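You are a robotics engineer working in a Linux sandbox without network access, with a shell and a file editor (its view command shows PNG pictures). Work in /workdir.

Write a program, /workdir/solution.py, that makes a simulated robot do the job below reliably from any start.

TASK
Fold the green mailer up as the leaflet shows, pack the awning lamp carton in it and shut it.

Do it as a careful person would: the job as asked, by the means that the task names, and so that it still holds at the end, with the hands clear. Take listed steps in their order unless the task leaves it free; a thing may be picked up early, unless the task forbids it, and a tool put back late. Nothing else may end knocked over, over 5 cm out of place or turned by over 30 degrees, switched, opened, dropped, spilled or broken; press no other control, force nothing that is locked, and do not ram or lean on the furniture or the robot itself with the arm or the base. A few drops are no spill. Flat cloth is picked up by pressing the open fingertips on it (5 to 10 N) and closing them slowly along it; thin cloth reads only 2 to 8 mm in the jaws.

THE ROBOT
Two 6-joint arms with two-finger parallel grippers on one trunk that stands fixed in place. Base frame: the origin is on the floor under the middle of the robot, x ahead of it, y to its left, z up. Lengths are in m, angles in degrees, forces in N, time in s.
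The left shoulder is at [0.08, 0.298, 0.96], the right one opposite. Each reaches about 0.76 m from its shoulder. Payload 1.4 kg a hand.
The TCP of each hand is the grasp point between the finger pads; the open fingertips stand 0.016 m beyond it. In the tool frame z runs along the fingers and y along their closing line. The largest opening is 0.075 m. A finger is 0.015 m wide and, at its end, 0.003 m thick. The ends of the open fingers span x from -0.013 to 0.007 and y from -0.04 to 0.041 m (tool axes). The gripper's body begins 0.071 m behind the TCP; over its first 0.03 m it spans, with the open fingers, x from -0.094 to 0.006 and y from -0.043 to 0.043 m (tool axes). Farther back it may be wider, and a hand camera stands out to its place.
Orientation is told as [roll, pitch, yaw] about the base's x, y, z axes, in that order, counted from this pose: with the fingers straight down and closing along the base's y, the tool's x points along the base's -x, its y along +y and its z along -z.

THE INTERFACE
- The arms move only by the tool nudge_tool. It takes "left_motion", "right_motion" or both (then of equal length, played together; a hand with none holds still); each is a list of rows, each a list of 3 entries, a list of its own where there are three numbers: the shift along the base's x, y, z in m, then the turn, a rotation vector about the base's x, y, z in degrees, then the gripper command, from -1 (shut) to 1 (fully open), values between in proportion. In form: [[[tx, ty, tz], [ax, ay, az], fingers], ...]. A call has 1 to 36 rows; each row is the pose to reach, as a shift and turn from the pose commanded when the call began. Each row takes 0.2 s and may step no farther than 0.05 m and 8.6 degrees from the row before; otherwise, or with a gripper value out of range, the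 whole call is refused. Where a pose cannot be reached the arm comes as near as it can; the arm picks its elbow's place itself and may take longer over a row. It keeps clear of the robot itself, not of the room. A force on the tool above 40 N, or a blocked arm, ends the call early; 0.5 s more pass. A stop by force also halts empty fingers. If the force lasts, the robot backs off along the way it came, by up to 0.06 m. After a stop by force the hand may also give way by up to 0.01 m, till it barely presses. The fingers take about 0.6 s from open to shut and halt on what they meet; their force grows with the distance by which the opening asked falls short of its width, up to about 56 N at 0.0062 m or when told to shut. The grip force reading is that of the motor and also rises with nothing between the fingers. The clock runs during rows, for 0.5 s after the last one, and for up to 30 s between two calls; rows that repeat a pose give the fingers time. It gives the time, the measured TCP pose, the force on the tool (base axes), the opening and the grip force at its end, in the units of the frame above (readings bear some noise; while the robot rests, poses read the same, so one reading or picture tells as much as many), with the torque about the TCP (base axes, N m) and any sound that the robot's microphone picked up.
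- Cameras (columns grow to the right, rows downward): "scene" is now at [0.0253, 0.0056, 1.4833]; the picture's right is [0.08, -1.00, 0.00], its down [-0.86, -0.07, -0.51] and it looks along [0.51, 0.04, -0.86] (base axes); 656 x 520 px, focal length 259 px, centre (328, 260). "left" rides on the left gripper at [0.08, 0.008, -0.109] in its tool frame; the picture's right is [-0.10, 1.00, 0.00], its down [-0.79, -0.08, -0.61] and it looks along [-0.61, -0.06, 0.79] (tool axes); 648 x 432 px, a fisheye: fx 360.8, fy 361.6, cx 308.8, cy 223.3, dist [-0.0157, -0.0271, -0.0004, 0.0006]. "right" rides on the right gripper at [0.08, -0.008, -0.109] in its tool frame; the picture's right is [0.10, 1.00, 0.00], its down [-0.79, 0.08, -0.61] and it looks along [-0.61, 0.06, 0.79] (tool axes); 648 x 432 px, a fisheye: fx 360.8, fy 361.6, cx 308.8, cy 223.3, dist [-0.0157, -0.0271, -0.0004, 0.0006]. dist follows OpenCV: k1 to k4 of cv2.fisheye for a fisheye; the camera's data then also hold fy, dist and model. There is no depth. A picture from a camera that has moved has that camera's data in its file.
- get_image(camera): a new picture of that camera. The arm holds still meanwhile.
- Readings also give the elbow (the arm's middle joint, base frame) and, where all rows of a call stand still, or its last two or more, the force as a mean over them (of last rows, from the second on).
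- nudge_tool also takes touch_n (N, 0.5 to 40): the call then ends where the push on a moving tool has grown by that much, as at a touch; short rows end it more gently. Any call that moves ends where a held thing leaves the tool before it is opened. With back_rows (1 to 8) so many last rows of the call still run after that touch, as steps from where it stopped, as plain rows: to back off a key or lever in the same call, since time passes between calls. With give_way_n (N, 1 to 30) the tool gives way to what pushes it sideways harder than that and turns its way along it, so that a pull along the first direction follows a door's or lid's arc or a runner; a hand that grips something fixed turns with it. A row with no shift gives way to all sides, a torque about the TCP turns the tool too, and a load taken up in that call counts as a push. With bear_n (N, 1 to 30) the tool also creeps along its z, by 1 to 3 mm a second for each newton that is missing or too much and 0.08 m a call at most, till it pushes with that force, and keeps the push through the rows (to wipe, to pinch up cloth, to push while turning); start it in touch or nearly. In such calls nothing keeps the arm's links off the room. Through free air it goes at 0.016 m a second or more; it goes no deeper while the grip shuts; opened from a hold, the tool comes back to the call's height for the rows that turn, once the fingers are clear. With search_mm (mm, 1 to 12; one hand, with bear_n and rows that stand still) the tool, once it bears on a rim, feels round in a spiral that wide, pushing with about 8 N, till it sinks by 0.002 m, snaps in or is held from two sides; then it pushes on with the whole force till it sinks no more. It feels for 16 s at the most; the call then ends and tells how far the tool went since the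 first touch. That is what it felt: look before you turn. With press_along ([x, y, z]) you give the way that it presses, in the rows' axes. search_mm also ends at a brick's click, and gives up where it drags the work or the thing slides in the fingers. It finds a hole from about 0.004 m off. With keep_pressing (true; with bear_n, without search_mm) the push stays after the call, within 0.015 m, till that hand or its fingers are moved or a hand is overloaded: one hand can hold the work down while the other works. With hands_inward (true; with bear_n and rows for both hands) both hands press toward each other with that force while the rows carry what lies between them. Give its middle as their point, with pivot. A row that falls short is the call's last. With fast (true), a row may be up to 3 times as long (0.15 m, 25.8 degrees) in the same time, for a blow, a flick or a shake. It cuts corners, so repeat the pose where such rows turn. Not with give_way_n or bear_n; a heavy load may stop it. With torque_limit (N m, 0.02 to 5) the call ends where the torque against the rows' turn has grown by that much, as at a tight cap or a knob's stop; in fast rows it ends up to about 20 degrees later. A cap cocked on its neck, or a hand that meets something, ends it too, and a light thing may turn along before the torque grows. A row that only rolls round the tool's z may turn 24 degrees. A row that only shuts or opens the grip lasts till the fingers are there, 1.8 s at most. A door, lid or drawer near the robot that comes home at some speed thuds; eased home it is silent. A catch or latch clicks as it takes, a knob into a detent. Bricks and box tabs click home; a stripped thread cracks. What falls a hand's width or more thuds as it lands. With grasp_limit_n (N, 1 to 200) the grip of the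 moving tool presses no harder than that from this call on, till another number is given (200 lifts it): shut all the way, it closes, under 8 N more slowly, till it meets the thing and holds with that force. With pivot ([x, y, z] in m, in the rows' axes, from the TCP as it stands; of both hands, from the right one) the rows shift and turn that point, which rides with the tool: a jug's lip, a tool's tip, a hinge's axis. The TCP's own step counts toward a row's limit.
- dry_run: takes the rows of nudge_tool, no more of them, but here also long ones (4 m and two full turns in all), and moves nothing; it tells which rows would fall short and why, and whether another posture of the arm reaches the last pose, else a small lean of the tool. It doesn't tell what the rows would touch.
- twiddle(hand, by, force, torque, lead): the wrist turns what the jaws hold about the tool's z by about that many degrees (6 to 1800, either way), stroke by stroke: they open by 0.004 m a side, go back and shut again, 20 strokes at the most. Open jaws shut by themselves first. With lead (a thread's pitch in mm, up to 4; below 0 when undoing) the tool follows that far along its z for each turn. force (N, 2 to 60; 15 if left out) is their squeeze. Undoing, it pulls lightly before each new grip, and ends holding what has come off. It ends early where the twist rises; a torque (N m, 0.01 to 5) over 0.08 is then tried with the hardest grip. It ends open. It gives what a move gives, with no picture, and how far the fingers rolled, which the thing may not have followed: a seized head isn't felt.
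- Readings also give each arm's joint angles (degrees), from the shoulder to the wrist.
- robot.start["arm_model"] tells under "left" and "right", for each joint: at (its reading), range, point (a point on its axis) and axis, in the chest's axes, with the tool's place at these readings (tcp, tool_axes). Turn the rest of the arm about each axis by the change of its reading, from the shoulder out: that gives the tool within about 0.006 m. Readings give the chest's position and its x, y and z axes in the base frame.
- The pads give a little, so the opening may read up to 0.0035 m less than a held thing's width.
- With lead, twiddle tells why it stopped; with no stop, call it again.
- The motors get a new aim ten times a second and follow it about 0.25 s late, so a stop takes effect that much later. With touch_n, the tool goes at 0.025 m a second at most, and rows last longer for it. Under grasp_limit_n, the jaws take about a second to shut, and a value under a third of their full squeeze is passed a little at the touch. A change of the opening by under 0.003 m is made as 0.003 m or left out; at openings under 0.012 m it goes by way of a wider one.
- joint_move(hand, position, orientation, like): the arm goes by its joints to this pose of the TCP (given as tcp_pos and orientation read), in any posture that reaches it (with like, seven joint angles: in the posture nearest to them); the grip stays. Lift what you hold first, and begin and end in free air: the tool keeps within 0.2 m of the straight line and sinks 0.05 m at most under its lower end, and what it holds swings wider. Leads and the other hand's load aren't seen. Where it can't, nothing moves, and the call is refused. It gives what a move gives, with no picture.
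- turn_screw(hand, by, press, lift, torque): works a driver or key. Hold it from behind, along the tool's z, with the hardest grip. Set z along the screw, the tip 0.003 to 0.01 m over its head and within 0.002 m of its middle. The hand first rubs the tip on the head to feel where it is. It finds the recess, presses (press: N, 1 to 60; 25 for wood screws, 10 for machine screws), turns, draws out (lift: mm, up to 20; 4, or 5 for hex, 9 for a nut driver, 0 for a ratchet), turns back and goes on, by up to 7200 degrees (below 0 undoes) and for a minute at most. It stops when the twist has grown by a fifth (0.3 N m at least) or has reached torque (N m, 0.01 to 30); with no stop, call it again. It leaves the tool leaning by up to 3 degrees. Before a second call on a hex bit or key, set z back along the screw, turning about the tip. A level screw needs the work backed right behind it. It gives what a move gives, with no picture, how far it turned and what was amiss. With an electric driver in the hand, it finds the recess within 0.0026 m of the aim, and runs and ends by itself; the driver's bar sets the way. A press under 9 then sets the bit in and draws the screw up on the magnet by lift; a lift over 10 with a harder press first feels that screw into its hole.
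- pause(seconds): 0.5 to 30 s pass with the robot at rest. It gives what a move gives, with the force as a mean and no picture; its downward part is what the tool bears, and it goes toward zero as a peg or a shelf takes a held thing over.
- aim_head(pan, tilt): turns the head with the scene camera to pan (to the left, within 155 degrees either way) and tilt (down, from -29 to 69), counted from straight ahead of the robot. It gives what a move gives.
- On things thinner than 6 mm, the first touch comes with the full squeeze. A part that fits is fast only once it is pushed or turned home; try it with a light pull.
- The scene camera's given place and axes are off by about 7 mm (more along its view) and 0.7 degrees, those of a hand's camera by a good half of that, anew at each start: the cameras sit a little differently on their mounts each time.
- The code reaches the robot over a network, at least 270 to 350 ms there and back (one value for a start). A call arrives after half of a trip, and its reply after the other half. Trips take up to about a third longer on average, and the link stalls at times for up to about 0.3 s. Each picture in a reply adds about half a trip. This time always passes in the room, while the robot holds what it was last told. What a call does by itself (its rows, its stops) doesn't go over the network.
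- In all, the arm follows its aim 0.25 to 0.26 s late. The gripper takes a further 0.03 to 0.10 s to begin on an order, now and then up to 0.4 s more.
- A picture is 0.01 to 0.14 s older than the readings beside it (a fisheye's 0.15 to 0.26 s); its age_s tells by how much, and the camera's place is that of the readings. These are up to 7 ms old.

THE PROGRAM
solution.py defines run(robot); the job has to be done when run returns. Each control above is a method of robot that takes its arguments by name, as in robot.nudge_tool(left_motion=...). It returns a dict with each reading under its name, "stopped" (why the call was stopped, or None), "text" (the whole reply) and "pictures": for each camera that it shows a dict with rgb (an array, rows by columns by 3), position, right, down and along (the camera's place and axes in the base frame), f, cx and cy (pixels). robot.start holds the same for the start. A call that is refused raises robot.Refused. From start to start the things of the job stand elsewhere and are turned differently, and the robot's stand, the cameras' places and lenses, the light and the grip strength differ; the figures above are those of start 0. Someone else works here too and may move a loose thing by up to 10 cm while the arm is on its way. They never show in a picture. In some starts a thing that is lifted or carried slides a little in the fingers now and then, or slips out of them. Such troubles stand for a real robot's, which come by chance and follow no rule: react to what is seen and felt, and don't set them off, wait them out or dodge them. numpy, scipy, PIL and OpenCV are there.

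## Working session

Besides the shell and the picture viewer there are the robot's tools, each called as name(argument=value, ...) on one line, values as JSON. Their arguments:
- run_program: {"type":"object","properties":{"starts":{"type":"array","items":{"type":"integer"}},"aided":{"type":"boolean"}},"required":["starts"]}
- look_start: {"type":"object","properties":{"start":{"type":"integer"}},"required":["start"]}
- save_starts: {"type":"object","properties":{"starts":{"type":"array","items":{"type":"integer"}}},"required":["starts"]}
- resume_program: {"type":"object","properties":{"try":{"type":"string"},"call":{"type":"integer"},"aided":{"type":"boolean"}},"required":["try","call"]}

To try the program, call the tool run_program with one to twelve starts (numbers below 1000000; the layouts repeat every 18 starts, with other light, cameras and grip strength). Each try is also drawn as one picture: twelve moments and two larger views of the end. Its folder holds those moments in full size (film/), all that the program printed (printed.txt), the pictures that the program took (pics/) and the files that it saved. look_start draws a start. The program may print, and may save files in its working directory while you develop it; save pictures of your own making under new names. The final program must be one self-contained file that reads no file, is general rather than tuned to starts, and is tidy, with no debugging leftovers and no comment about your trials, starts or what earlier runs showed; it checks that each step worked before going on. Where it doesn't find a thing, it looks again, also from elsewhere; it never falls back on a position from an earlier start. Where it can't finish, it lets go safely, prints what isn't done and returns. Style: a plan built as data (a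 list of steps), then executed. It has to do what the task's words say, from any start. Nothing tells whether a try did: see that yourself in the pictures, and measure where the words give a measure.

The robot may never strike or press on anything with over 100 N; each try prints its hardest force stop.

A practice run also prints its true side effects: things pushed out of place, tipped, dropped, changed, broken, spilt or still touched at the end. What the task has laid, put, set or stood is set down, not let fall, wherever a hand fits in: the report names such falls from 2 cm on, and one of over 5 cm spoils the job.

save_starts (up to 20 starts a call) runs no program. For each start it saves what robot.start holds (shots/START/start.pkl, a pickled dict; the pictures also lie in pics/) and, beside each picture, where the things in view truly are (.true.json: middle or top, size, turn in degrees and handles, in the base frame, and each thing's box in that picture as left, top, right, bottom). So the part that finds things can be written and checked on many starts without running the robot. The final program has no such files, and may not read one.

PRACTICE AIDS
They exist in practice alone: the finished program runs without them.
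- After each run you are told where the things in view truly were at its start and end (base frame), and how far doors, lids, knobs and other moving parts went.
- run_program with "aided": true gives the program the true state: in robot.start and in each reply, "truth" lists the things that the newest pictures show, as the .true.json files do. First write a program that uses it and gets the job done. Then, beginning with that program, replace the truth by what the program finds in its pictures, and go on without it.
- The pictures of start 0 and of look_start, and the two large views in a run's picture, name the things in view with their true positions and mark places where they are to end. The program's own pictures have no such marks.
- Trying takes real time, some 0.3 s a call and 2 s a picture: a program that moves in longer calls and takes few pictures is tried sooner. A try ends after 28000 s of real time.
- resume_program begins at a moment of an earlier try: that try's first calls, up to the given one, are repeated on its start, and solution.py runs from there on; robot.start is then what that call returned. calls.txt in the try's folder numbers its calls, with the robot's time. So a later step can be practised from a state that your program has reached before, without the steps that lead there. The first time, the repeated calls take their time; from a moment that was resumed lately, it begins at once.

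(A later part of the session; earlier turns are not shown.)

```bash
        w = way(apply(M, (EAR_U + 0.04) * arm.out + vec(0, HALF_V + 0.03, CARD / 2)) + 0.008 * R[:, 2], R, 0)
        push = -loaded * min(1, 4 * t) * (0.25 + 0.75 * t ** 6) * min(press, 0.055 / give(job, arm, w, UP)) * UP
        moment = loaded * spring("back", now["back"], start["back"]) * (1 - (press > 0) * t ** 6)
        return w.but(push=push, twist=moment * RIGHT + np.cross(-0.05 * arm.out, push))

    option = first_with_room(job, arm, options, lambda o: [
        (along(at(0, o), -0.06).but(opening=0.04), {}), (at(0, o).but(opening=0.04), {}), (at(1, o), angles(1, o))], need)
    pinch(job, arm, lambda: at(0, option, False))
    start = dict(job.angle)
    job.bend({"back": option[0], name: option[1]}, 2)
    path = [at(t, option) for t in steps(0, 1, 0.05)]
    job.go(arm, *path, path[-1], step=0.015)
    trace('stands', option)
    return lambda angle: [at(t, option, False) for t in steps(1, max(0, (angle - start["back"]) / (option[0] - start["back"])), 0.15)]


def raise_back(job, arm, wait):
    """Folds the back wall up as far as the hand can take it from where it rests."""
    name = arm.side + " back ear"
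    wall, ear = job.angle["back"], job.angle[name]
    options = [(to, bent, slant) for to in (91, 84, 77, 70, 60, 50) for bent in (90, 60, 35) for slant in range(56, -9, -8) if to > wall + 5]
    ways_back = turn_back(job, arm, options, 0, 0.012)
    if wait:
        job.pause(wait)
    rest = rest_after(job.angle["back"]) * (1 + wait / 240)
    job.bend({"back": max(wall, rest - 3), name: ear}, 7)
    job.go(arm, *ways_back(rest), step=0.015)
    unpinch(job, arm)


def stand_back(job, arm):
    """Holds the back wall upright and the mailer down."""
    ear = min(job.angle[arm.side + " back ear"], 88)
    turn_back(job, arm, [(90, bent, slant) for bent in (ear, 80, 72) for slant in range(48, 23, -4)], 16, 0.008)
    arm.keep_holding()


'''+cut('def ease_back','def seat').replace("print('   eased', round(turned, 1), job.angles['back'])","trace('eased', round(turned, 1))").replace("arm.holding = arm.wanted()","arm.keep_holding()")+cut('# The course of a roll','def roll')+'''def roll(job, arm):
    """One finger rolls the inner wall over the ears and down while the other raises the outer wall; then they squeeze the two."""
    names = outer, _, inner = [f"{arm.side} {n}" for n in ("outer", "top", "inner")]
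    if job.angle[outer] > 75:
        return take_wall(job, arm)

    def course(turned):
        return [np.interp(turned, ROLL[:, 0], column) for column in ROLL.T[1:]]

    def angles(turned):
        rise, done = course(turned)[0], min(1, (turned - first.sum()) / max(20, 150 - first.sum()))
        return dict(zip(names, (1 - done) * first * turned / first.sum() + done * vec(rise, (turned - rise) / 2, (turned - rise) / 2)))

    def at(turned, slant, loaded=True):
        _, lean, inward, down = course(turned)
        R, placed = leaning(arm.out, lean, -AWAY) @ ry(-np.radians(slant)), fold(angles(turned))
        tip = behind([inner], angles(turned), (INNER_U + 0.044) * arm.out - 0.012 * AWAY, R)[0]
        across = R[:, 1] * np.sign(R[:, 1] @ arm.out)
        to_wall = -apply(inverse(placed[outer]), tip)[2] / min(-1e-3, placed[outer][:3, 2] @ across)
        opening = np.interp(turned, (145, 165), (OPEN, min(OPEN, to_wall)))
        return way(tip, R, opening, -arm.out, push=-loaded * (inward * arm.out + down * UP))

    def beside_it(slant):
        return at(first.sum(), slant, False).but(shift=0.02 * arm.out)

    first = vec(*(job.angle[name] for name in names))
    slant = first_with_room(job, arm, range(6, 35, 4), lambda g: [(beside_it(g), {})] + [(at(a, g), angles(a)) for a in (140, 160, 200, 235, 270)])
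    arrive(job, arm, beside_it(slant).but(shift=0.02 * arm.out + 0.03 * UP))
    first = vec(*(job.angle[name] for name in names))
    job.bend(dict(zip(names, np.maximum(first, (50, 20, 25)))), 15)
    job.go(arm, beside_it(slant), *[at(a, slant) for a in steps(first.sum(), 180, 7)], step=0.015, grip=20)
    trace('over')
    job.go(arm, *[at(a, slant) for a in steps(180, 225, 6)], step=0.015)
    trace('half')
    job.go(arm, *[at(a, slant) for a in steps(225, 270, 6)], *[at(270, slant).but(opening=0)] * 3, step=0.015)
    trace('squeezed')
    home = at(270, slant, False).but(opening=0)
    for k in range(4):
        if 0.0105 < arm.opening < 0.035:
            job.go(arm, *[home.carried(about(apply(home.T, TIP * UP), AWAY, k * a)) for a in (0, 1, 2, 0, -2, -1, 0, 0)], grip=200)
            trace('hard')
    expect(0.004 < arm.opening < 0.015, f"the {inner} wall has not gone down")
    job.bend(dict(zip(names, (90, 80, 100))), 3)


def lock_wall(job, arm, clicks):
    """Rolls a side wall, and rocks it with a light grip till so many tabs have clicked into their slots. The hand keeps hold."""
    roll(job, arm)
    here = slack(job.now(arm))
    tip = apply(here.T, TIP * UP)
    for k in range(6):
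        if job.clicks >= clicks:
            break
        if k in (2, 4):
            job.go(arm, here, here, here, grip=200)
        rocked = [here.carried(about(tip, AWAY, a * (1 + k / 5))) for a in (0, 0, 0, 2, 4, 2, 0, -2, -4, -2, 0)]
        job.go(arm, *[w.but(push=-2 * UP) for w in rocked], grip=4 + k % 2 * 3)
        trace('seat', k)
    job.go(arm, here, here, grip=200)
    expect(job.clicks >= clicks, f"the {arm.side} tabs have not clicked")
    job.fix({name: 90 for name in ("front", "back", *[f"{arm.side} {n}" for n in ("front ear", "back ear", "outer", "top", "inner")])})


def press_top(job, arm):
    """Shut fingers press a doubled wall's top down."""
    options = [way(0.1035 * arm.out + vec(0, -0.01, 0.068), leaning(-AWAY, lean, -AWAY), 0) for lean in (10, 20, 30)]
    w = first_with_room(job, arm, options, lambda w: [(w.but(shift=0.02 * UP), {})])
    arrive(job, arm, w.but(shift=0.035 * UP))
    job.tries(arm, w.but(shift=0.012 * UP), w.but(pace=GENTLE), *[w.but(push=-f * UP) for f in (2, 5, 8, 11, 14, 17, 17, 17)])
    trace('pressed')
    job.go(arm, w, w.but(shift=0.04 * UP))
'''
open('src/folds.py','w').write(folds)

s=open('exp/end.py').read()
lid='\n\n'+cut('def fold_flap','FINGER_END =')+cut('def close_lid','def hold_box').rstrip()+'\n'
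for a,b in [('    job.refresh()\n    start = dict(job.angle)\n','    start = job.angle\n'),("    print('   flap', option)\n    pinch(job, arm, at(0, option, False))\n","    pinch(job, arm, lambda: at(0, option, False))\n    start = dict(job.angle)\n    job.bend({\"flap\": rest_after(to) - 5, \"lid\": min(start[\"lid\"], option[0] / 2)}, 6)\n"),
  ("job.show('folded')","trace('folded', option)"),
  ('def fold_wing','FINGER_END = np.array([(x, y, 0) for x in (-0.0076, 0.006) for y in (0, 0.0025)])\n\n\ndef fold_wing'),
  ('    job.refresh()\n    name, start = arm.side + " wing", dict(job.angle)\n','    name, start = arm.side + " wing", job.angle\n'),(" - 0 * level",""),
  ("""    print('   wing', option)
    first = at(start[name], option, False).but(shift=0.012 * AWAY)
    travel(job, arm, first.but(shift=0.04 * arm.out))
    job.look(arm)
    job.go(arm, first, *[at(a, option) for a in steps(start[name], 100, 8)], step=0.012, grip=25)
    job.show('turned')
""","""    arrive(job, arm, at(start[name], option, False).but(shift=0.012 * AWAY + 0.04 * arm.out))
    start = dict(job.angle)
    job.bend({name: 102}, 6)
    job.go(arm, at(start[name], option, False).but(shift=0.012 * AWAY), *[at(a, option) for a in steps(start[name], 100, 8)], step=0.012, grip=25)
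    trace('turned', option)
"""),("job.show('squeezed')","trace('squeezed')"),("job.expect(0.003 < arm.opening < 0.016, 'wing')","expect(0.003 < arm.opening < 0.016, f\"the {name} has slipped\")"),("job.note(job.robot.pause(seconds=wait))","job.pause(wait)"),
  ("step=0.015, grip=200)\n    job.show('left')\n","step=0.015, grip=200)\n"),
  ('''    job.refresh()
    start, helper = dict(job.angle), job.other(arm)
    first, rest = start["lid"] + start["back"] - 90, start["flap"]

    def angles(slope):
        return {**start, "lid": slope + 90 - start["back"], "flap": np.interp(slope, (first, 15, half, turned), (rest, rest + 8, rest + 12, PP['tuck']))}
''','''    start, helper = job.angle, job.other(arm)

    def angles(slope):
        rest = start["flap"]
        return {**start, "lid": slope, "flap": np.interp(slope, (min(start["lid"], 14), 15, half, turned), (rest, rest + 8, rest + 12, 116))}
'''),("\n    The lid's slope counts from upright.",""),("for a in (first, entered, turned, 30)",'for a in (start["lid"], entered, turned, 30)'),
  ("""    print('   close', option, posture)
    above, stop = at(first, option, False), backing(option, posture)
    travel(job, arm, above.but(shift=0.03 * UP, pace=FAST))
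    job.look(arm)
    job.go(arm, above.but(shift=0.008 * UP), *[at(a, option) for a in steps(first, half, 3)], grip=200)
    job.show('lowered')
    job.refresh()
    travel(job, helper, stop.but(shift=0.05 * UP + 0.025 * AWAY))
    job.look(helper)
""","""    arrive(job, arm, at(start["lid"], option, False).but(shift=0.03 * UP, pace=FAST))
    start, stop = dict(job.angle), backing(option, posture)
    job.bend({"lid": half, "flap": start["flap"] + 25}, 10)
    job.go(arm, at(start["lid"], option, False).but(shift=0.008 * UP), *[at(a, option) for a in steps(start["lid"], half, 3)], grip=200)
    trace('lowered', option, posture)
    arrive(job, helper, stop.but(shift=0.05 * UP + 0.025 * AWAY))
    job.bend({"lid": 88, "flap": 90}, 4)
"""),("job.show('backs')","trace('backs')"),("job.expect(job.move({a: [w.carried(job.box) for w in path] for a, path in paths.items()}), 'stopped')",'expect(job.move({a: [w.carried(job.box) for w in path] for a, path in paths.items()}), "the lid was stopped")'),
  ("job.show('turned')","trace('turned')"),("job.show('entered')","trace('entered')"),("job.show('shut')","trace('shut')"),("job.note(job.robot.pause(seconds=30))","job.pause(30)"),("    job.show('left')\n","")]:
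    assert a in lid,a; lid=lid.replace(a,b)
open('src/lid.py','w').write(lid)

carton='\n\n'+cut('HALF_TURNS','def move_carton')+'''def move_carton(job, arm, grip, take, put):
    """Takes the carton and sets it down; if the way is barred, it is set back."""
    on_carton = take.carried(inverse(job.carton) @ job.box)
    arrive(job, arm, take.but(shift=0.06 * UP))
    take = on_carton.carried(inverse(job.box) @ job.carton)
    job.go(arm, take.but(shift=0.03 * UP), take, step=0.012)
    job.go(arm, *[take.but(opening=0)] * 3, grip=9 + 3 * min(job.attempt, 2))
    trace('taken')
    expect(arm.opening > 0.045, "the jaws have missed the carton")
    arm.load, job.belief.carton_on_table = apply(inverse(grip.T), CARTON_POINTS), False
    try:
        for goal in (put, put, take):
            if arm.opening > 0.045 and carry(job, arm, goal.but(opening=0)):
                job.tries(arm, goal, goal, goal.but(shift=0.06 * UP), grip=200, step=0.02)
                return
        raise Failed("the carton has slipped from the jaws")
    finally:
        arm.load = None
        job.put(CARTON_AT, arm.measured() @ inverse(grip.T), 0.012)


def carry(job, arm, held):
    """Lifts the held carton, takes it over its place and lowers it till it bears; tells whether it got there."""
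    try:
        job.go(arm, slack(job.now(arm)).but(shift=max(0, 0.075 - job.now(arm).T[2, 3]) * UP), step=0.02)
        arrive(job, arm, held.but(shift=0.085 * UP))
    except Failed:
        return False
    job.tries(arm, held.but(shift=0.08 * UP), held.but(shift=0.012 * UP), held.but(push=-UP, pace=GENTLE), step=0.015)
    trace('set')
    return arm.opening > 0.045 and job.measured(arm)[2, 3] < held.T[2, 3] + 0.015


'''+cut('def draw_carton','def set_aside')+'''def bare_places(job, arm):
    """Poses for the carton on the bare table, handy for an arm and clear of the work; the best first."""
    handy = vec(0.34, -0.23 * MIRROR[arm.side])

    def merit(T):
        points = apply(T, CARTON_POINTS)
        spare = min(job.table.from_edge(points) - 0.02, job.table.from_others(points) - 0.04, from_work(job, points) - 0.015, 0)
        return 10 * min(spare, job.table.from_leaflet(points).min() - 0.08) - np.linalg.norm(T[:2, 3] - handy)

    shifts = [vec(x, y * MIRROR[arm.side]) for x in np.arange(-0.06, 0.25, 0.03) for y in np.arange(-0.33, 0.07, 0.03)]
    places = sorted((place_at(*handy + shift, yaw) @ CARTON_LYING for shift in shifts for yaw in (0, 45, 90, 135)), key=merit, reverse=True)
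    return places[:10]


def set_aside(job, arm):
    """Brings the carton to a bare place beside the work, or at least nearer."""
    free, *move = carton_move(job, arm, bare_places(job, arm), [(0, 0), *[(a, b) for a in (0, -12, 12) for b in (-15, 15)]])
    trace('aside', round(free, 3))
    if free > 0.008:
        move_carton(job, arm, *move)
    else:
        draw_carton(job, arm)


def pack(job, arm):
    """Lays the carton in the box, if the hand can take it there from where it lies; else it is brought to a better place."""
    free, *move = carton_move(job, arm, [job.box @ pose(p=(0, v, CARD)) @ CARTON_LYING for v in (-0.004, -0.01)], need=0.008)
    trace('packing', round(free, 3))
    if free < 0.004:
        return set_aside(job, arm)
    move_carton(job, arm, *move)
    for make_way in (stand_by, park):
        make_way(job, arm)
        view = job.view()
        found, share = search(view, job.table.evidence(view, CARTON), CARTON, CARTON_FACES, job.carton, 90)
        trace('packed', round(share, 2), (1e3 * (inverse(job.box) @ found)[:2, 3]).round())
        if share > 0.5:
            job.put(CARTON_AT, found)
            job.belief.carton_on_table = np.any(np.abs(inverse(job.box) @ found)[:2, 3] > (0.045, 0.045))
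            return
'''
carton=carton.replace("CARTON[1]","CARTON_SIZE[1]").replace("""    travel(job, arm, at(option, 0).but(shift=0.025 * UP))
    job.look(arm)
""","""    arrive(job, arm, at(option, 0).but(shift=0.025 * UP))
""").replace("    job.show('drawn')\n","    job.put(CARTON_AT, pose(p=0.06 * inward) @ job.carton, 0.02)\n")
carton=re.sub(r"    print\('   carton'.*\n","",carton)
open('src/carton.py','w').write(carton)
E
cat > src/plan.py <<'E'


def survey(job):
    """Finds the things with the head's camera, and learns the cameras' errors from a first look of each hand."""
    for arm in job.arms.values():
        park(job, arm)
    for pan, tilt in ((0, 58), (-25, 54), (25, 54), (0, 42), (0, 68)):
        job.note(job.robot.aim_head(pan=pan, tilt=tilt))
        view = job.view()
        mailer, seen = search(view, table_map(view, view.colours.evidence[MAILER]), MAILER, fold({}), job.box, 180)
        covered = silhouette(view, MAILER, carried(mailer, fold({})))
        if seen > 0.6 and view.colours.wood.mean() > 0.01:
            evidence = Table(view, covered).evidence(view, CARTON)
            carton, seen = search(view, evidence, CARTON, CARTON_FACES, place_at(0.55, 0, 0) @ CARTON_LYING, 90)
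        if seen > 0.6:
            break
    expect(seen > 0.6, "the mailer or the carton is not to be seen")
    covered += silhouette(view, CARTON, carried(carton, CARTON_FACES))
    job.table = Table(view, covered)
    job.put(MAILER_AT, mailer, 0.03)
    job.put(CARTON_AT, carton, 0.03)
    job.belief.absorb(view)
    job.recall()
    for arm in job.arms.values():
        stand_by(job, arm)
        job.look(arm)
    job.belief.set_camera(view)
    job.table = Table(view, covered)


# Where the hands work beside the blank, and where the table must bear it and the fingers.
HAND_SPOTS = np.array([(u, v, 0) for u, v in both_halves([(END_U, 0), (0.17, 0.093)])])
BORNE = np.array([(u, v, 0) for u, v in both_halves([(END_U + 0.012, 0), (0.05, -LID_V - 0.012)])])


def from_work(job, points):
    """How far points lie outside the room that the work needs, from where the blank is to where it is folded up."""
    points, places = points * (1, 1, 0) + TABLE * UP, [job.box, *job.places]
    passed = [blend(places[0], places[1], 0.5), *places]
    local = np.vstack([apply(inverse(T), points) for T in passed])
    spots = np.vstack([apply(T, HAND_SPOTS) for T in [job.box @ pose(p=(0, 0, 1)), *job.places]])
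    return min(MAILER.clearance(FLAT, local).min() - 0.03, np.linalg.norm(points[:, None] - spots, axis=2).min() - 0.1)


def work_places(job, side):
    """For the arm of one side as the nearer one: how poor the best places for the work are; where the blank can lie flat;
    and where it is folded up once its lid is off the table."""
    table, s = job.table, MIRROR[side]
    raised = np.vstack([apply(M, MAILER.rings[name]) for name, M in fold({"back": 36}).items()])
    blank = np.vstack([MAILER.points[::3], HAND_SPOTS * 1.08])
    options = sorted((((x - 0.41) / 0.03) ** 2 + ((y - 0.17) / 0.04) ** 2 + (turn_by / 12) ** 2, x, -s * y, turn_by - 90)
                     for x in np.arange(0.41, 0.5, 0.01) for y in np.arange(0.09, 0.26, 0.01) for turn_by in range(-25, 26, 5))
    best = np.inf, None, None
    for cost, *where in options:
        if cost > best[0]:
            break
        T = place_at(*where)
        nearer = [T @ pose(p=-d * AWAY) for d in np.arange(0.04 if table.from_edge(apply(T, -0.1 * AWAY[None])) > 0.02 else 0, 0.116, 0.005)]
        flat = next((F for F in nearer if table.from_leaflet(apply(F, MAILER.rings["flap"])).min() > 0.008), nearer[-1])
        lacking = vec(0.015 - min(table.from_others(apply(P, blank)) for P in (T, flat)), 0.015 - table.from_leaflet(apply(T, raised)).min(),
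                      0.012 - table.from_edge(apply(T, BORNE)), 0.012 - table.from_edge(apply(flat, BORNE[[0, 3]])))
        cost += np.sum((np.maximum(lacking, 0) / 0.003) ** 2)
        if cost < best[0]:
            best = cost, flat, T
    return best[0] + ((best[2][1, 3] - job.box[1, 3]) / 0.15) ** 2, *best[1:]


class Step:
    """An action of one arm. A step with a goal is left out while that holds, and is checked by a look afterward."""

    def __init__(self, action, arm, *arguments, goal=None, tries=2):
        self.action, self.arm, self.arguments, self.goal, self.tries = action, arm, arguments, goal, tries


def make_plan(job):
    """The stages of the job, each with its steps. The near arm is the one on whose side the mailer is folded."""
    places = {side: work_places(job, side) for side in SIDES}
    near = job.arms[min(SIDES, key=lambda side: places[side][0])]
    far, s = job.other(near), MIRROR[near.side]
    job.places = flat, work = places[near.side][1:]
    packer = min((near, far), key=lambda arm: np.linalg.norm(arm_base(arm.side) - job.carton[:3, 3]) - 0.15 * (arm is far))
    trace('plan', near.side, packer.side, round(places[near.side][0], 1), [(*T[:2, 3].round(3).tolist(), round(bearing(T))) for T in job.places])

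    def bent(name, least):
        return lambda: job.angle[name] > least

    def lies_at(T, distance=0.025, degrees=6):
        return lambda: close_to(job.box, T, distance, degrees)

    def moved(arm, x, y, turn_by):
        T = place_at(x, -s * y, -90 - s * turn_by)
        return Step(move_box, arm, T, goal=lambda: lies_at(T)() and not gripping(arm))

    def started(side, name):
        return Step(pry, near, f"{side} {name}", goal=bent(f"{side} {name}", 7), tries=4)

    def locked(arm, clicks):
        return Step(lock_wall, arm, clicks, goal=lambda: arm.side + " inner" in job.belief.fixed)

    def back_ear(arm, u):
        return [started(arm.side, "back ear"), Step(stand_by, arm), Step(hold_blank, job.other(arm), u, 0.05),
                Step(fold_back_ear, arm, goal=bent(arm.side + " back ear", 72)), Step(stand_by, job.other(arm))]

    def front_ear(arm):
        return [front_held(job.other(arm)), Step(fold_front_ear, arm, goal=bent(arm.side + " front ear", 68)),
                Step(fold_outer_wall, arm, goal=bent(arm.side + " outer", 30)), Step(stand_by, arm)]

    def front_held(arm):
        return Step(hold_front, arm, goal=lambda: arm.holding)

    cleared = Step(set_aside, packer, goal=lambda: from_work(job, apply(job.carton, CARTON_POINTS)) > 0, tries=4)
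    laid_out = [cleared, Step(park, far), started(near.side, "back ear"), Step(drag, near, near.side + " back ear", flat, goal=lies_at(flat))]
    return [
        ("lay the blank out and start its side panels",
         [*laid_out, started(near.side, "inner"), started(far.side, "back ear"), started(far.side, "inner")]),
        ("crease the near back ear", back_ear(near, 0.03)),
        ("crease the far back ear", back_ear(far, 0.02)),
        ("raise the back wall",
         [Step(hold_blank, far, 0.05, -0.03), Step(raise_back, near, 0, goal=bent("back", 15)),
          Step(raise_back, near, 30, goal=bent("back", 35)), Step(let_go, far), Step(park, far)]),
        ("draw the blank to the work place",
         [cleared, started(near.side, "inner"), Step(drag, near, near.side + " inner", work, goal=lies_at(work, 0.02, 5))]),
        ("raise the front wall", [Step(raise_front, far, goal=bent("front", 68), tries=1), Step(stand_by, far)]),
        ("fold the far front ear in", [*front_ear(far), Step(release_front, near), Step(stand_by, near)]),
        ("fold the near front ear in", front_ear(near)[:-1]),
        ("roll the far side wall in",
         [front_held(far), Step(stand_back, near), Step(set_front, far, tries=1), Step(ease_back, near, tries=1), locked(far, 2),
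          Step(unpinch, near)]),
        ("roll the near side wall in",
         [Step(take_wall, far, goal=lambda: gripping(far)), locked(near, 4), Step(unpinch, near), Step(press_top, near), Step(stand_by, near)]),
        ("fold the near wing",
         [moved(far, 0.39, 0.17, 24), Step(press_top, far), Step(hold_box, far, {"lid": 2, near.side + " wing": 120}),
          Step(fold_wing, near, goal=bent(near.side + " wing", 85)), Step(stand_by, far)]),
        ("fold the tuck flap and the far wing",
         [moved(near, 0.37, 0.14, -18), Step(hold_box, near, {"lid": -25, "flap": 60, far.side + " wing": 120}),
          Step(fold_flap, far, goal=bent("flap", 30)), Step(fold_wing, far, goal=bent(far.side + " wing", 85)),
          Step(stand_by, far), Step(stand_by, near)]),
        ("pack the carton", [Step(pack, packer, goal=lambda: not job.belief.carton_on_table, tries=5)]),
        ("shut the lid", [Step(close_lid, near, goal=bent("lid", 80), tries=1)]),
    ]


def do_step(job, step):
    for job.attempt in range(step.tries):
        if step.goal and step.goal():
            return
        trace('==', step.action.__name__, step.arm.side[0], *[a for a in step.arguments if isinstance(a, str)])
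        try:
            step.action(job, step.arm, *step.arguments)
            if not step.goal:
                return
        except Failed as failure:
            print(f"{step.action.__name__}: {failure}")
            withdraw(job, step.arm)
        job.look(step.arm)
    expect(step.goal and step.goal(), f"{step.action.__name__} has not worked")


def recover(job):
    """Frees both hands and looks at the mailer anew."""
    for arm in job.arms.values():
        withdraw(job, arm)
    job.bend({name: angle for name, angle in job.angle.items() if name not in job.belief.fixed and "top" not in name and abs(angle) > 4}, 18)
    job.look()
    for arm in job.arms.values():
        try:
            stand_by(job, arm)
        except Failed:
            withdraw(job, arm)
    job.look(*job.arms.values())


def do_stage(job, title, stage, rounds=3):
    """Tells whether a stage got done; after a failure it is begun again with free hands."""
    for _ in range(rounds):
        try:
            for step in stage:
                do_step(job, step)
            return True
        except Failed as failure:
            print(f"{title}: {failure}")
            recover(job)
    return False


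def run(robot):
    job = Job(robot)
    try:
        survey(job)
        plan = make_plan(job)
        while plan and do_stage(job, *plan[0]):
            plan.pop(0)
        print("Not done: " + "; ".join(title for title, _ in plan) if plan else "The mailer is folded, packed and shut.")
        for arm in job.arms.values():
            park(job, arm)
    except (Failed, robot.Refused) as failure:
        print(f"Given up: {failure}")
        for arm in job.arms.values():
            withdraw(job, arm)
E
sed -i 's/^CREASES = MAILER.names\[1:\]/CREASES, FLAT = MAILER.names[1:], fold({})/' src/model.py; sed -i 's/fold({})/FLAT/g' src/plan.py
python3 - <<'E'
p='/workdir/src/plan.py'; s=open(p).read()
s=s.replace("for T in [job.box @ pose(p=(0, 0, 1)), *job.places]])","for T in job.places])")
open(p,'w').write(s)
E
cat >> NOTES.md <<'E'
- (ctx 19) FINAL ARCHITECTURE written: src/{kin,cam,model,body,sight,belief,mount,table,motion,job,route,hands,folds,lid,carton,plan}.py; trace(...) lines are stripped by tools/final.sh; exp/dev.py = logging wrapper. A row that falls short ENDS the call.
E
sed -n '1,22p;140,168p' sim/world.py | cut -c1-300; cat tools/sum.sh tools/bg.sh
```

```text
"""Stand-in for the robot and the mailer, for developing motions."""
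import pickle,json,os,copy,mujoco
from scipy.spatial import ConvexHull
for f in ['kin','cam','model','body']: exec(open(f'/workdir/src/{f}.py').read())
KP=vec(75,75,75,13,13,10); BAND=np.radians([0.4,0.88,0.95,1.05,0.95,1.0])
LONG={'front':'front wall','back':'back wall','lid':'lid','flap':'tuck flap'}
for s in SIDES: LONG.update({s+' front ear':s+' front ear',s+' back ear':s+' back ear',s+' outer':s+' outer wall',s+' top':s+' wall top',s+' inner':s+' inner wall',s+' wing':s+' lid wing'})
LENGTH={'front':.21,'back':.21,'lid':.193,'flap':.185,'ear':.058,'outer':.133,'top':.127,'inner':.127,'wing':.12}
def S(a): return ' '.join(f'{x:.6g}' for x in np.ravel(a))
def slab(rows): return np.array([(x,y,z) for z,x0,x1,y0,y1 in rows for x in (x0,x1) for y in (y0,y1)])
def boxv(c,h): return np.array(c)+np.array([(a,b,d) for a in(-1,1) for b in(-1,1) for d in(-1,1)])*h
def cyl(a,b,r,n=10):
    a,b=vec(*a),vec(*b); R=aim(b-a,(0.3,0.9,0.2)); ring=np.array([R@vec(np.cos(t),np.sin(t),0)*r for t in np.arange(n)*2*np.pi/n]); return np.vstack([a+ring,b+ring])
FINGER=[slab([(0.016,-.0076,.006,0,.0025),(-.0111,-.026,.006,0,.0073)]),slab([(-.0111,-.026,.006,.0002,.0073),(-.033,-.045,.006,.0008,.016)]),slab([(-.033,-.045,.006,.0008,.016),(-.055,-.075,.006,.001,.025),(-.07,-.094,.006,.001,.027)])]
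def layout(i):
    T={}
    for c in ['scene','left','right']:
        for t in json.load(open(f'/workdir/shots/{i%18}/pics/000_{c}.true.json'))['things']: T[t['name']]=t
    return T
class World:
    class Refused(Exception): pass
    def __init__(self,start,aided=True,seed=None,place=None,angles={},**par):
            Q,why=self.shortfall(P,G0)
            if why:
                short.append(i+1); reason=why
                Q={s:np.clip(Q[s],JOINT_LOW,JOINT_HIGH) if 'reach' in why and s in Q else self.goal[s] for s in SIDES}; P={s:forward(s,Q[s]) if s in M else P[s] for s in SIDES}
            A=dict(self.goal); self.cmd=P; steps=max(10,int(max(np.abs(Q[s]-A[s]).max() for s in M)/0.025))
            for k in range(steps+(80 if only and changed else 0)):
                if k>=steps and all(abs(self.d.qvel[self.m.joint(s+'F0').dofadr[0]])<0.003 for s in M): break
                for s in M: self.goal[s]=A[s]+(Q[s]-A[s])*min(1,(k+1)/steps)
                self.tick()
                if k%5==4:
                    for s in M:
                        F=self.load(s); lag=gap(forward(s,self.aim[s]),forward(s,self.q(s)))[0]; slow=np.abs(self.d.qvel[self.m.joint(s+'J0').dofadr[0]:][:6]).max()<0.2; self.hard=max(self.hard,F); self.lag=max(getattr(self,'lag',0),lag); F=min(F,np.linalg.norm(self.wrench(s)[:3])+5)
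                        if F>38 or (slow and np.abs(self.aim[s]-self.q(s)).max()>0.265): stopped=f'stopped in row {i+1} ({s}): {F:.0f} N, lag {lag:.3f} '+' '.join(f'{a}|{b}:{f:.0f}' for (a,b),f in sorted(self.contacts().items(),key=lambda x:-x[1])[:5]).replace('left','L').replace('right','R')+f' W{s
                    if stopped: break
            if stopped:
                self.note(stopped)
                for s in SIDES: self.goal[s]=self.q(s); self.cmd[s]=forward(s,self.goal[s])
                break
            if short: break
        if short: text=''.join(f"{s} hand out of reach, approached as far as the arm can: rows {', '.join(map(str,short))} ({reason})\n" for s in M)
        self.wait(0.5); r=self.reply(stopped,text+(stopped or '')); self.wait(0.18); return r
    def pause(self,seconds):
        self.calls+=1; self.wait(min(seconds,3)+0.35); self.d.time+=max(0,seconds-3); th=self.d.qpos[self.qa]
        if seconds>3: c=(self.P['sett']+0.075*min(1,seconds/30))*(th-np.radians(15)); self.set=np.where((th>0.3)&(self.set>0),np.maximum(self.set,c),self.set)
        return self.reply(None)
    def aim_head(self,pan,tilt):
        self.calls+=1; H=lambda p,t: pose(rz(np.radians(p))@ry(np.radians(t)),(0,0,1.51)); self.sceneT=H(pan,tilt)@inverse(H(*self.head))@self.sceneT; self.head=[pan,tilt]; self.wait(1); return self.reply(None)
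    def get_image(self,camera): self.calls+=1; self.wait(0.25); r={k:v for k,v in self.reply(None).items() if k in('truth','text','stopped')}; r['pictures']={camera:self.picture(camera)}; self.wait(0.25); return r
    def picture(self,c):
#!/bin/bash
# usage: sum.sh prog "opts" starts... : one line per start
p=$1; o=$2; shift; shift; rm -f /tmp/o[0-9]*.txt; echo "$@" | tr ' ' '\n' | xargs -P2 -I{} sh -c "python3 /workdir/sim/run.py $p {} $o > /tmp/o{}.txt 2>&1"
for s in "$@"; do f=/tmp/o$s.txt; if grep -q "FAILED\|Traceback" $f; then echo "$s FAIL $(grep '^==' $f | tail -1) | $(grep 'TEXT' $f | grep -v click | tail -1 | cut -c12-100) | $(grep 'FAILED\|Error' $f | tail -1 | cut -c1-110)"; else echo "$s ok clicks=$(grep -c click $f) $(grep '^END' $f | cut -c1-170) $(grep '^sim' $f | cut -c1-9)"; fi; done
#!/bin/bash
# usage: bg.sh "opts" starts... : own-sim batch in the background -> /tmp/batch.txt, logs /tmp/b/
cp /tmp/p.py /tmp/pb.py; o=$1; shift; rm -rf /tmp/b; mkdir -p /tmp/b
(/workdir/tools/sum.sh /tmp/pb.py "film=0 $o" "$@" > /tmp/batch.txt 2>&1; cp /tmp/o[0-9]*.txt /tmp/b/) > /dev/null 2>&1 &
```

```bash
cd /workdir; ls; wc -l src/*.py; cat tools/bx.sh; cat tools/sum.sh; cat tools/bg.sh; ls exp sim tools
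```

```text
exp
old
out
pics
runs
shots
sim
solution.py
src
start0
tools
   147 src/belief.py
    38 src/body.py
    36 src/cam.py
   119 src/carton.py
   362 src/folds.py
   200 src/hands.py
    89 src/job.py
   133 src/kin.py
   133 src/lid.py
   134 src/model.py
   204 src/motion.py
    48 src/mount.py
   199 src/plan.py
   145 src/route.py
   122 src/sight.py
    36 src/table.py
  2145 total
#!/bin/bash
# usage: bx.sh out.py files...
o=$1; shift; cd /workdir; cat src/kin.py src/cam.py src/model.py src/body.py src/fit.py src/mount.py src/motion.py exp/job.py "$@" > $o
#!/bin/bash
# usage: sum.sh prog "opts" starts... : one line per start
p=$1; o=$2; shift; shift; rm -f /tmp/o[0-9]*.txt; echo "$@" | tr ' ' '\n' | xargs -P2 -I{} sh -c "python3 /workdir/sim/run.py $p {} $o > /tmp/o{}.txt 2>&1"
for s in "$@"; do f=/tmp/o$s.txt; if grep -q "FAILED\|Traceback" $f; then echo "$s FAIL $(grep '^==' $f | tail -1) | $(grep 'TEXT' $f | grep -v click | tail -1 | cut -c12-100) | $(grep 'FAILED\|Error' $f | tail -1 | cut -c1-110)"; else echo "$s ok clicks=$(grep -c click $f) $(grep '^END' $f | cut -c1-170) $(grep '^sim' $f | cut -c1-9)"; fi; done
#!/bin/bash
# usage: bg.sh "opts" starts... : own-sim batch in the background -> /tmp/batch.txt, logs /tmp/b/
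cp /tmp/p.py /tmp/pb.py; o=$1; shift; rm -rf /tmp/b; mkdir -p /tmp/b
(/workdir/tools/sum.sh /tmp/pb.py "film=0 $o" "$@" > /tmp/batch.txt 2>&1; cp /tmp/o[0-9]*.txt /tmp/b/) > /dev/null 2>&1 &
exp:
basic.py
e1.py
e2.py
e3.py
e4.py
e5.py
e6.py
e7.py
e8.py
e9.py
end.py
fs.py
hands.py
job.py
m1.py
m1p.py
m2.py
m3.py
m4.py
m5.py
m6.py
m7.py
r1.py
raise_side.py
state119.py
steps.py
steps_c10a.py
steps_c12.py
steps_c13.py
steps_c8.py
steps_old6.py
survey.py
x1.py
x2.py
x3.py
x4.py
x5.py
x6.py
x7.py
z1.py
z2.py

sim:
extra.py
leaflets.json
run.py
states.json
world.py

tools:
bg.sh
build.sh
bx.sh
dev.py
dry.py
fake.py
frc.py
kk.py
lg.py
lg.sh
looks.py
many.sh
mm.sh
mont.py
par.sh
pr.py
rs.sh
scan.py
st.py
sum.sh
t_clear.py
t_clear2.py
t_col.py
t_fit.py
t_force.py
t_layouts.py
t_lean.py
t_mount.py
t_outline.py
t_probe.py
tb.py
tl.sh
top.py
```

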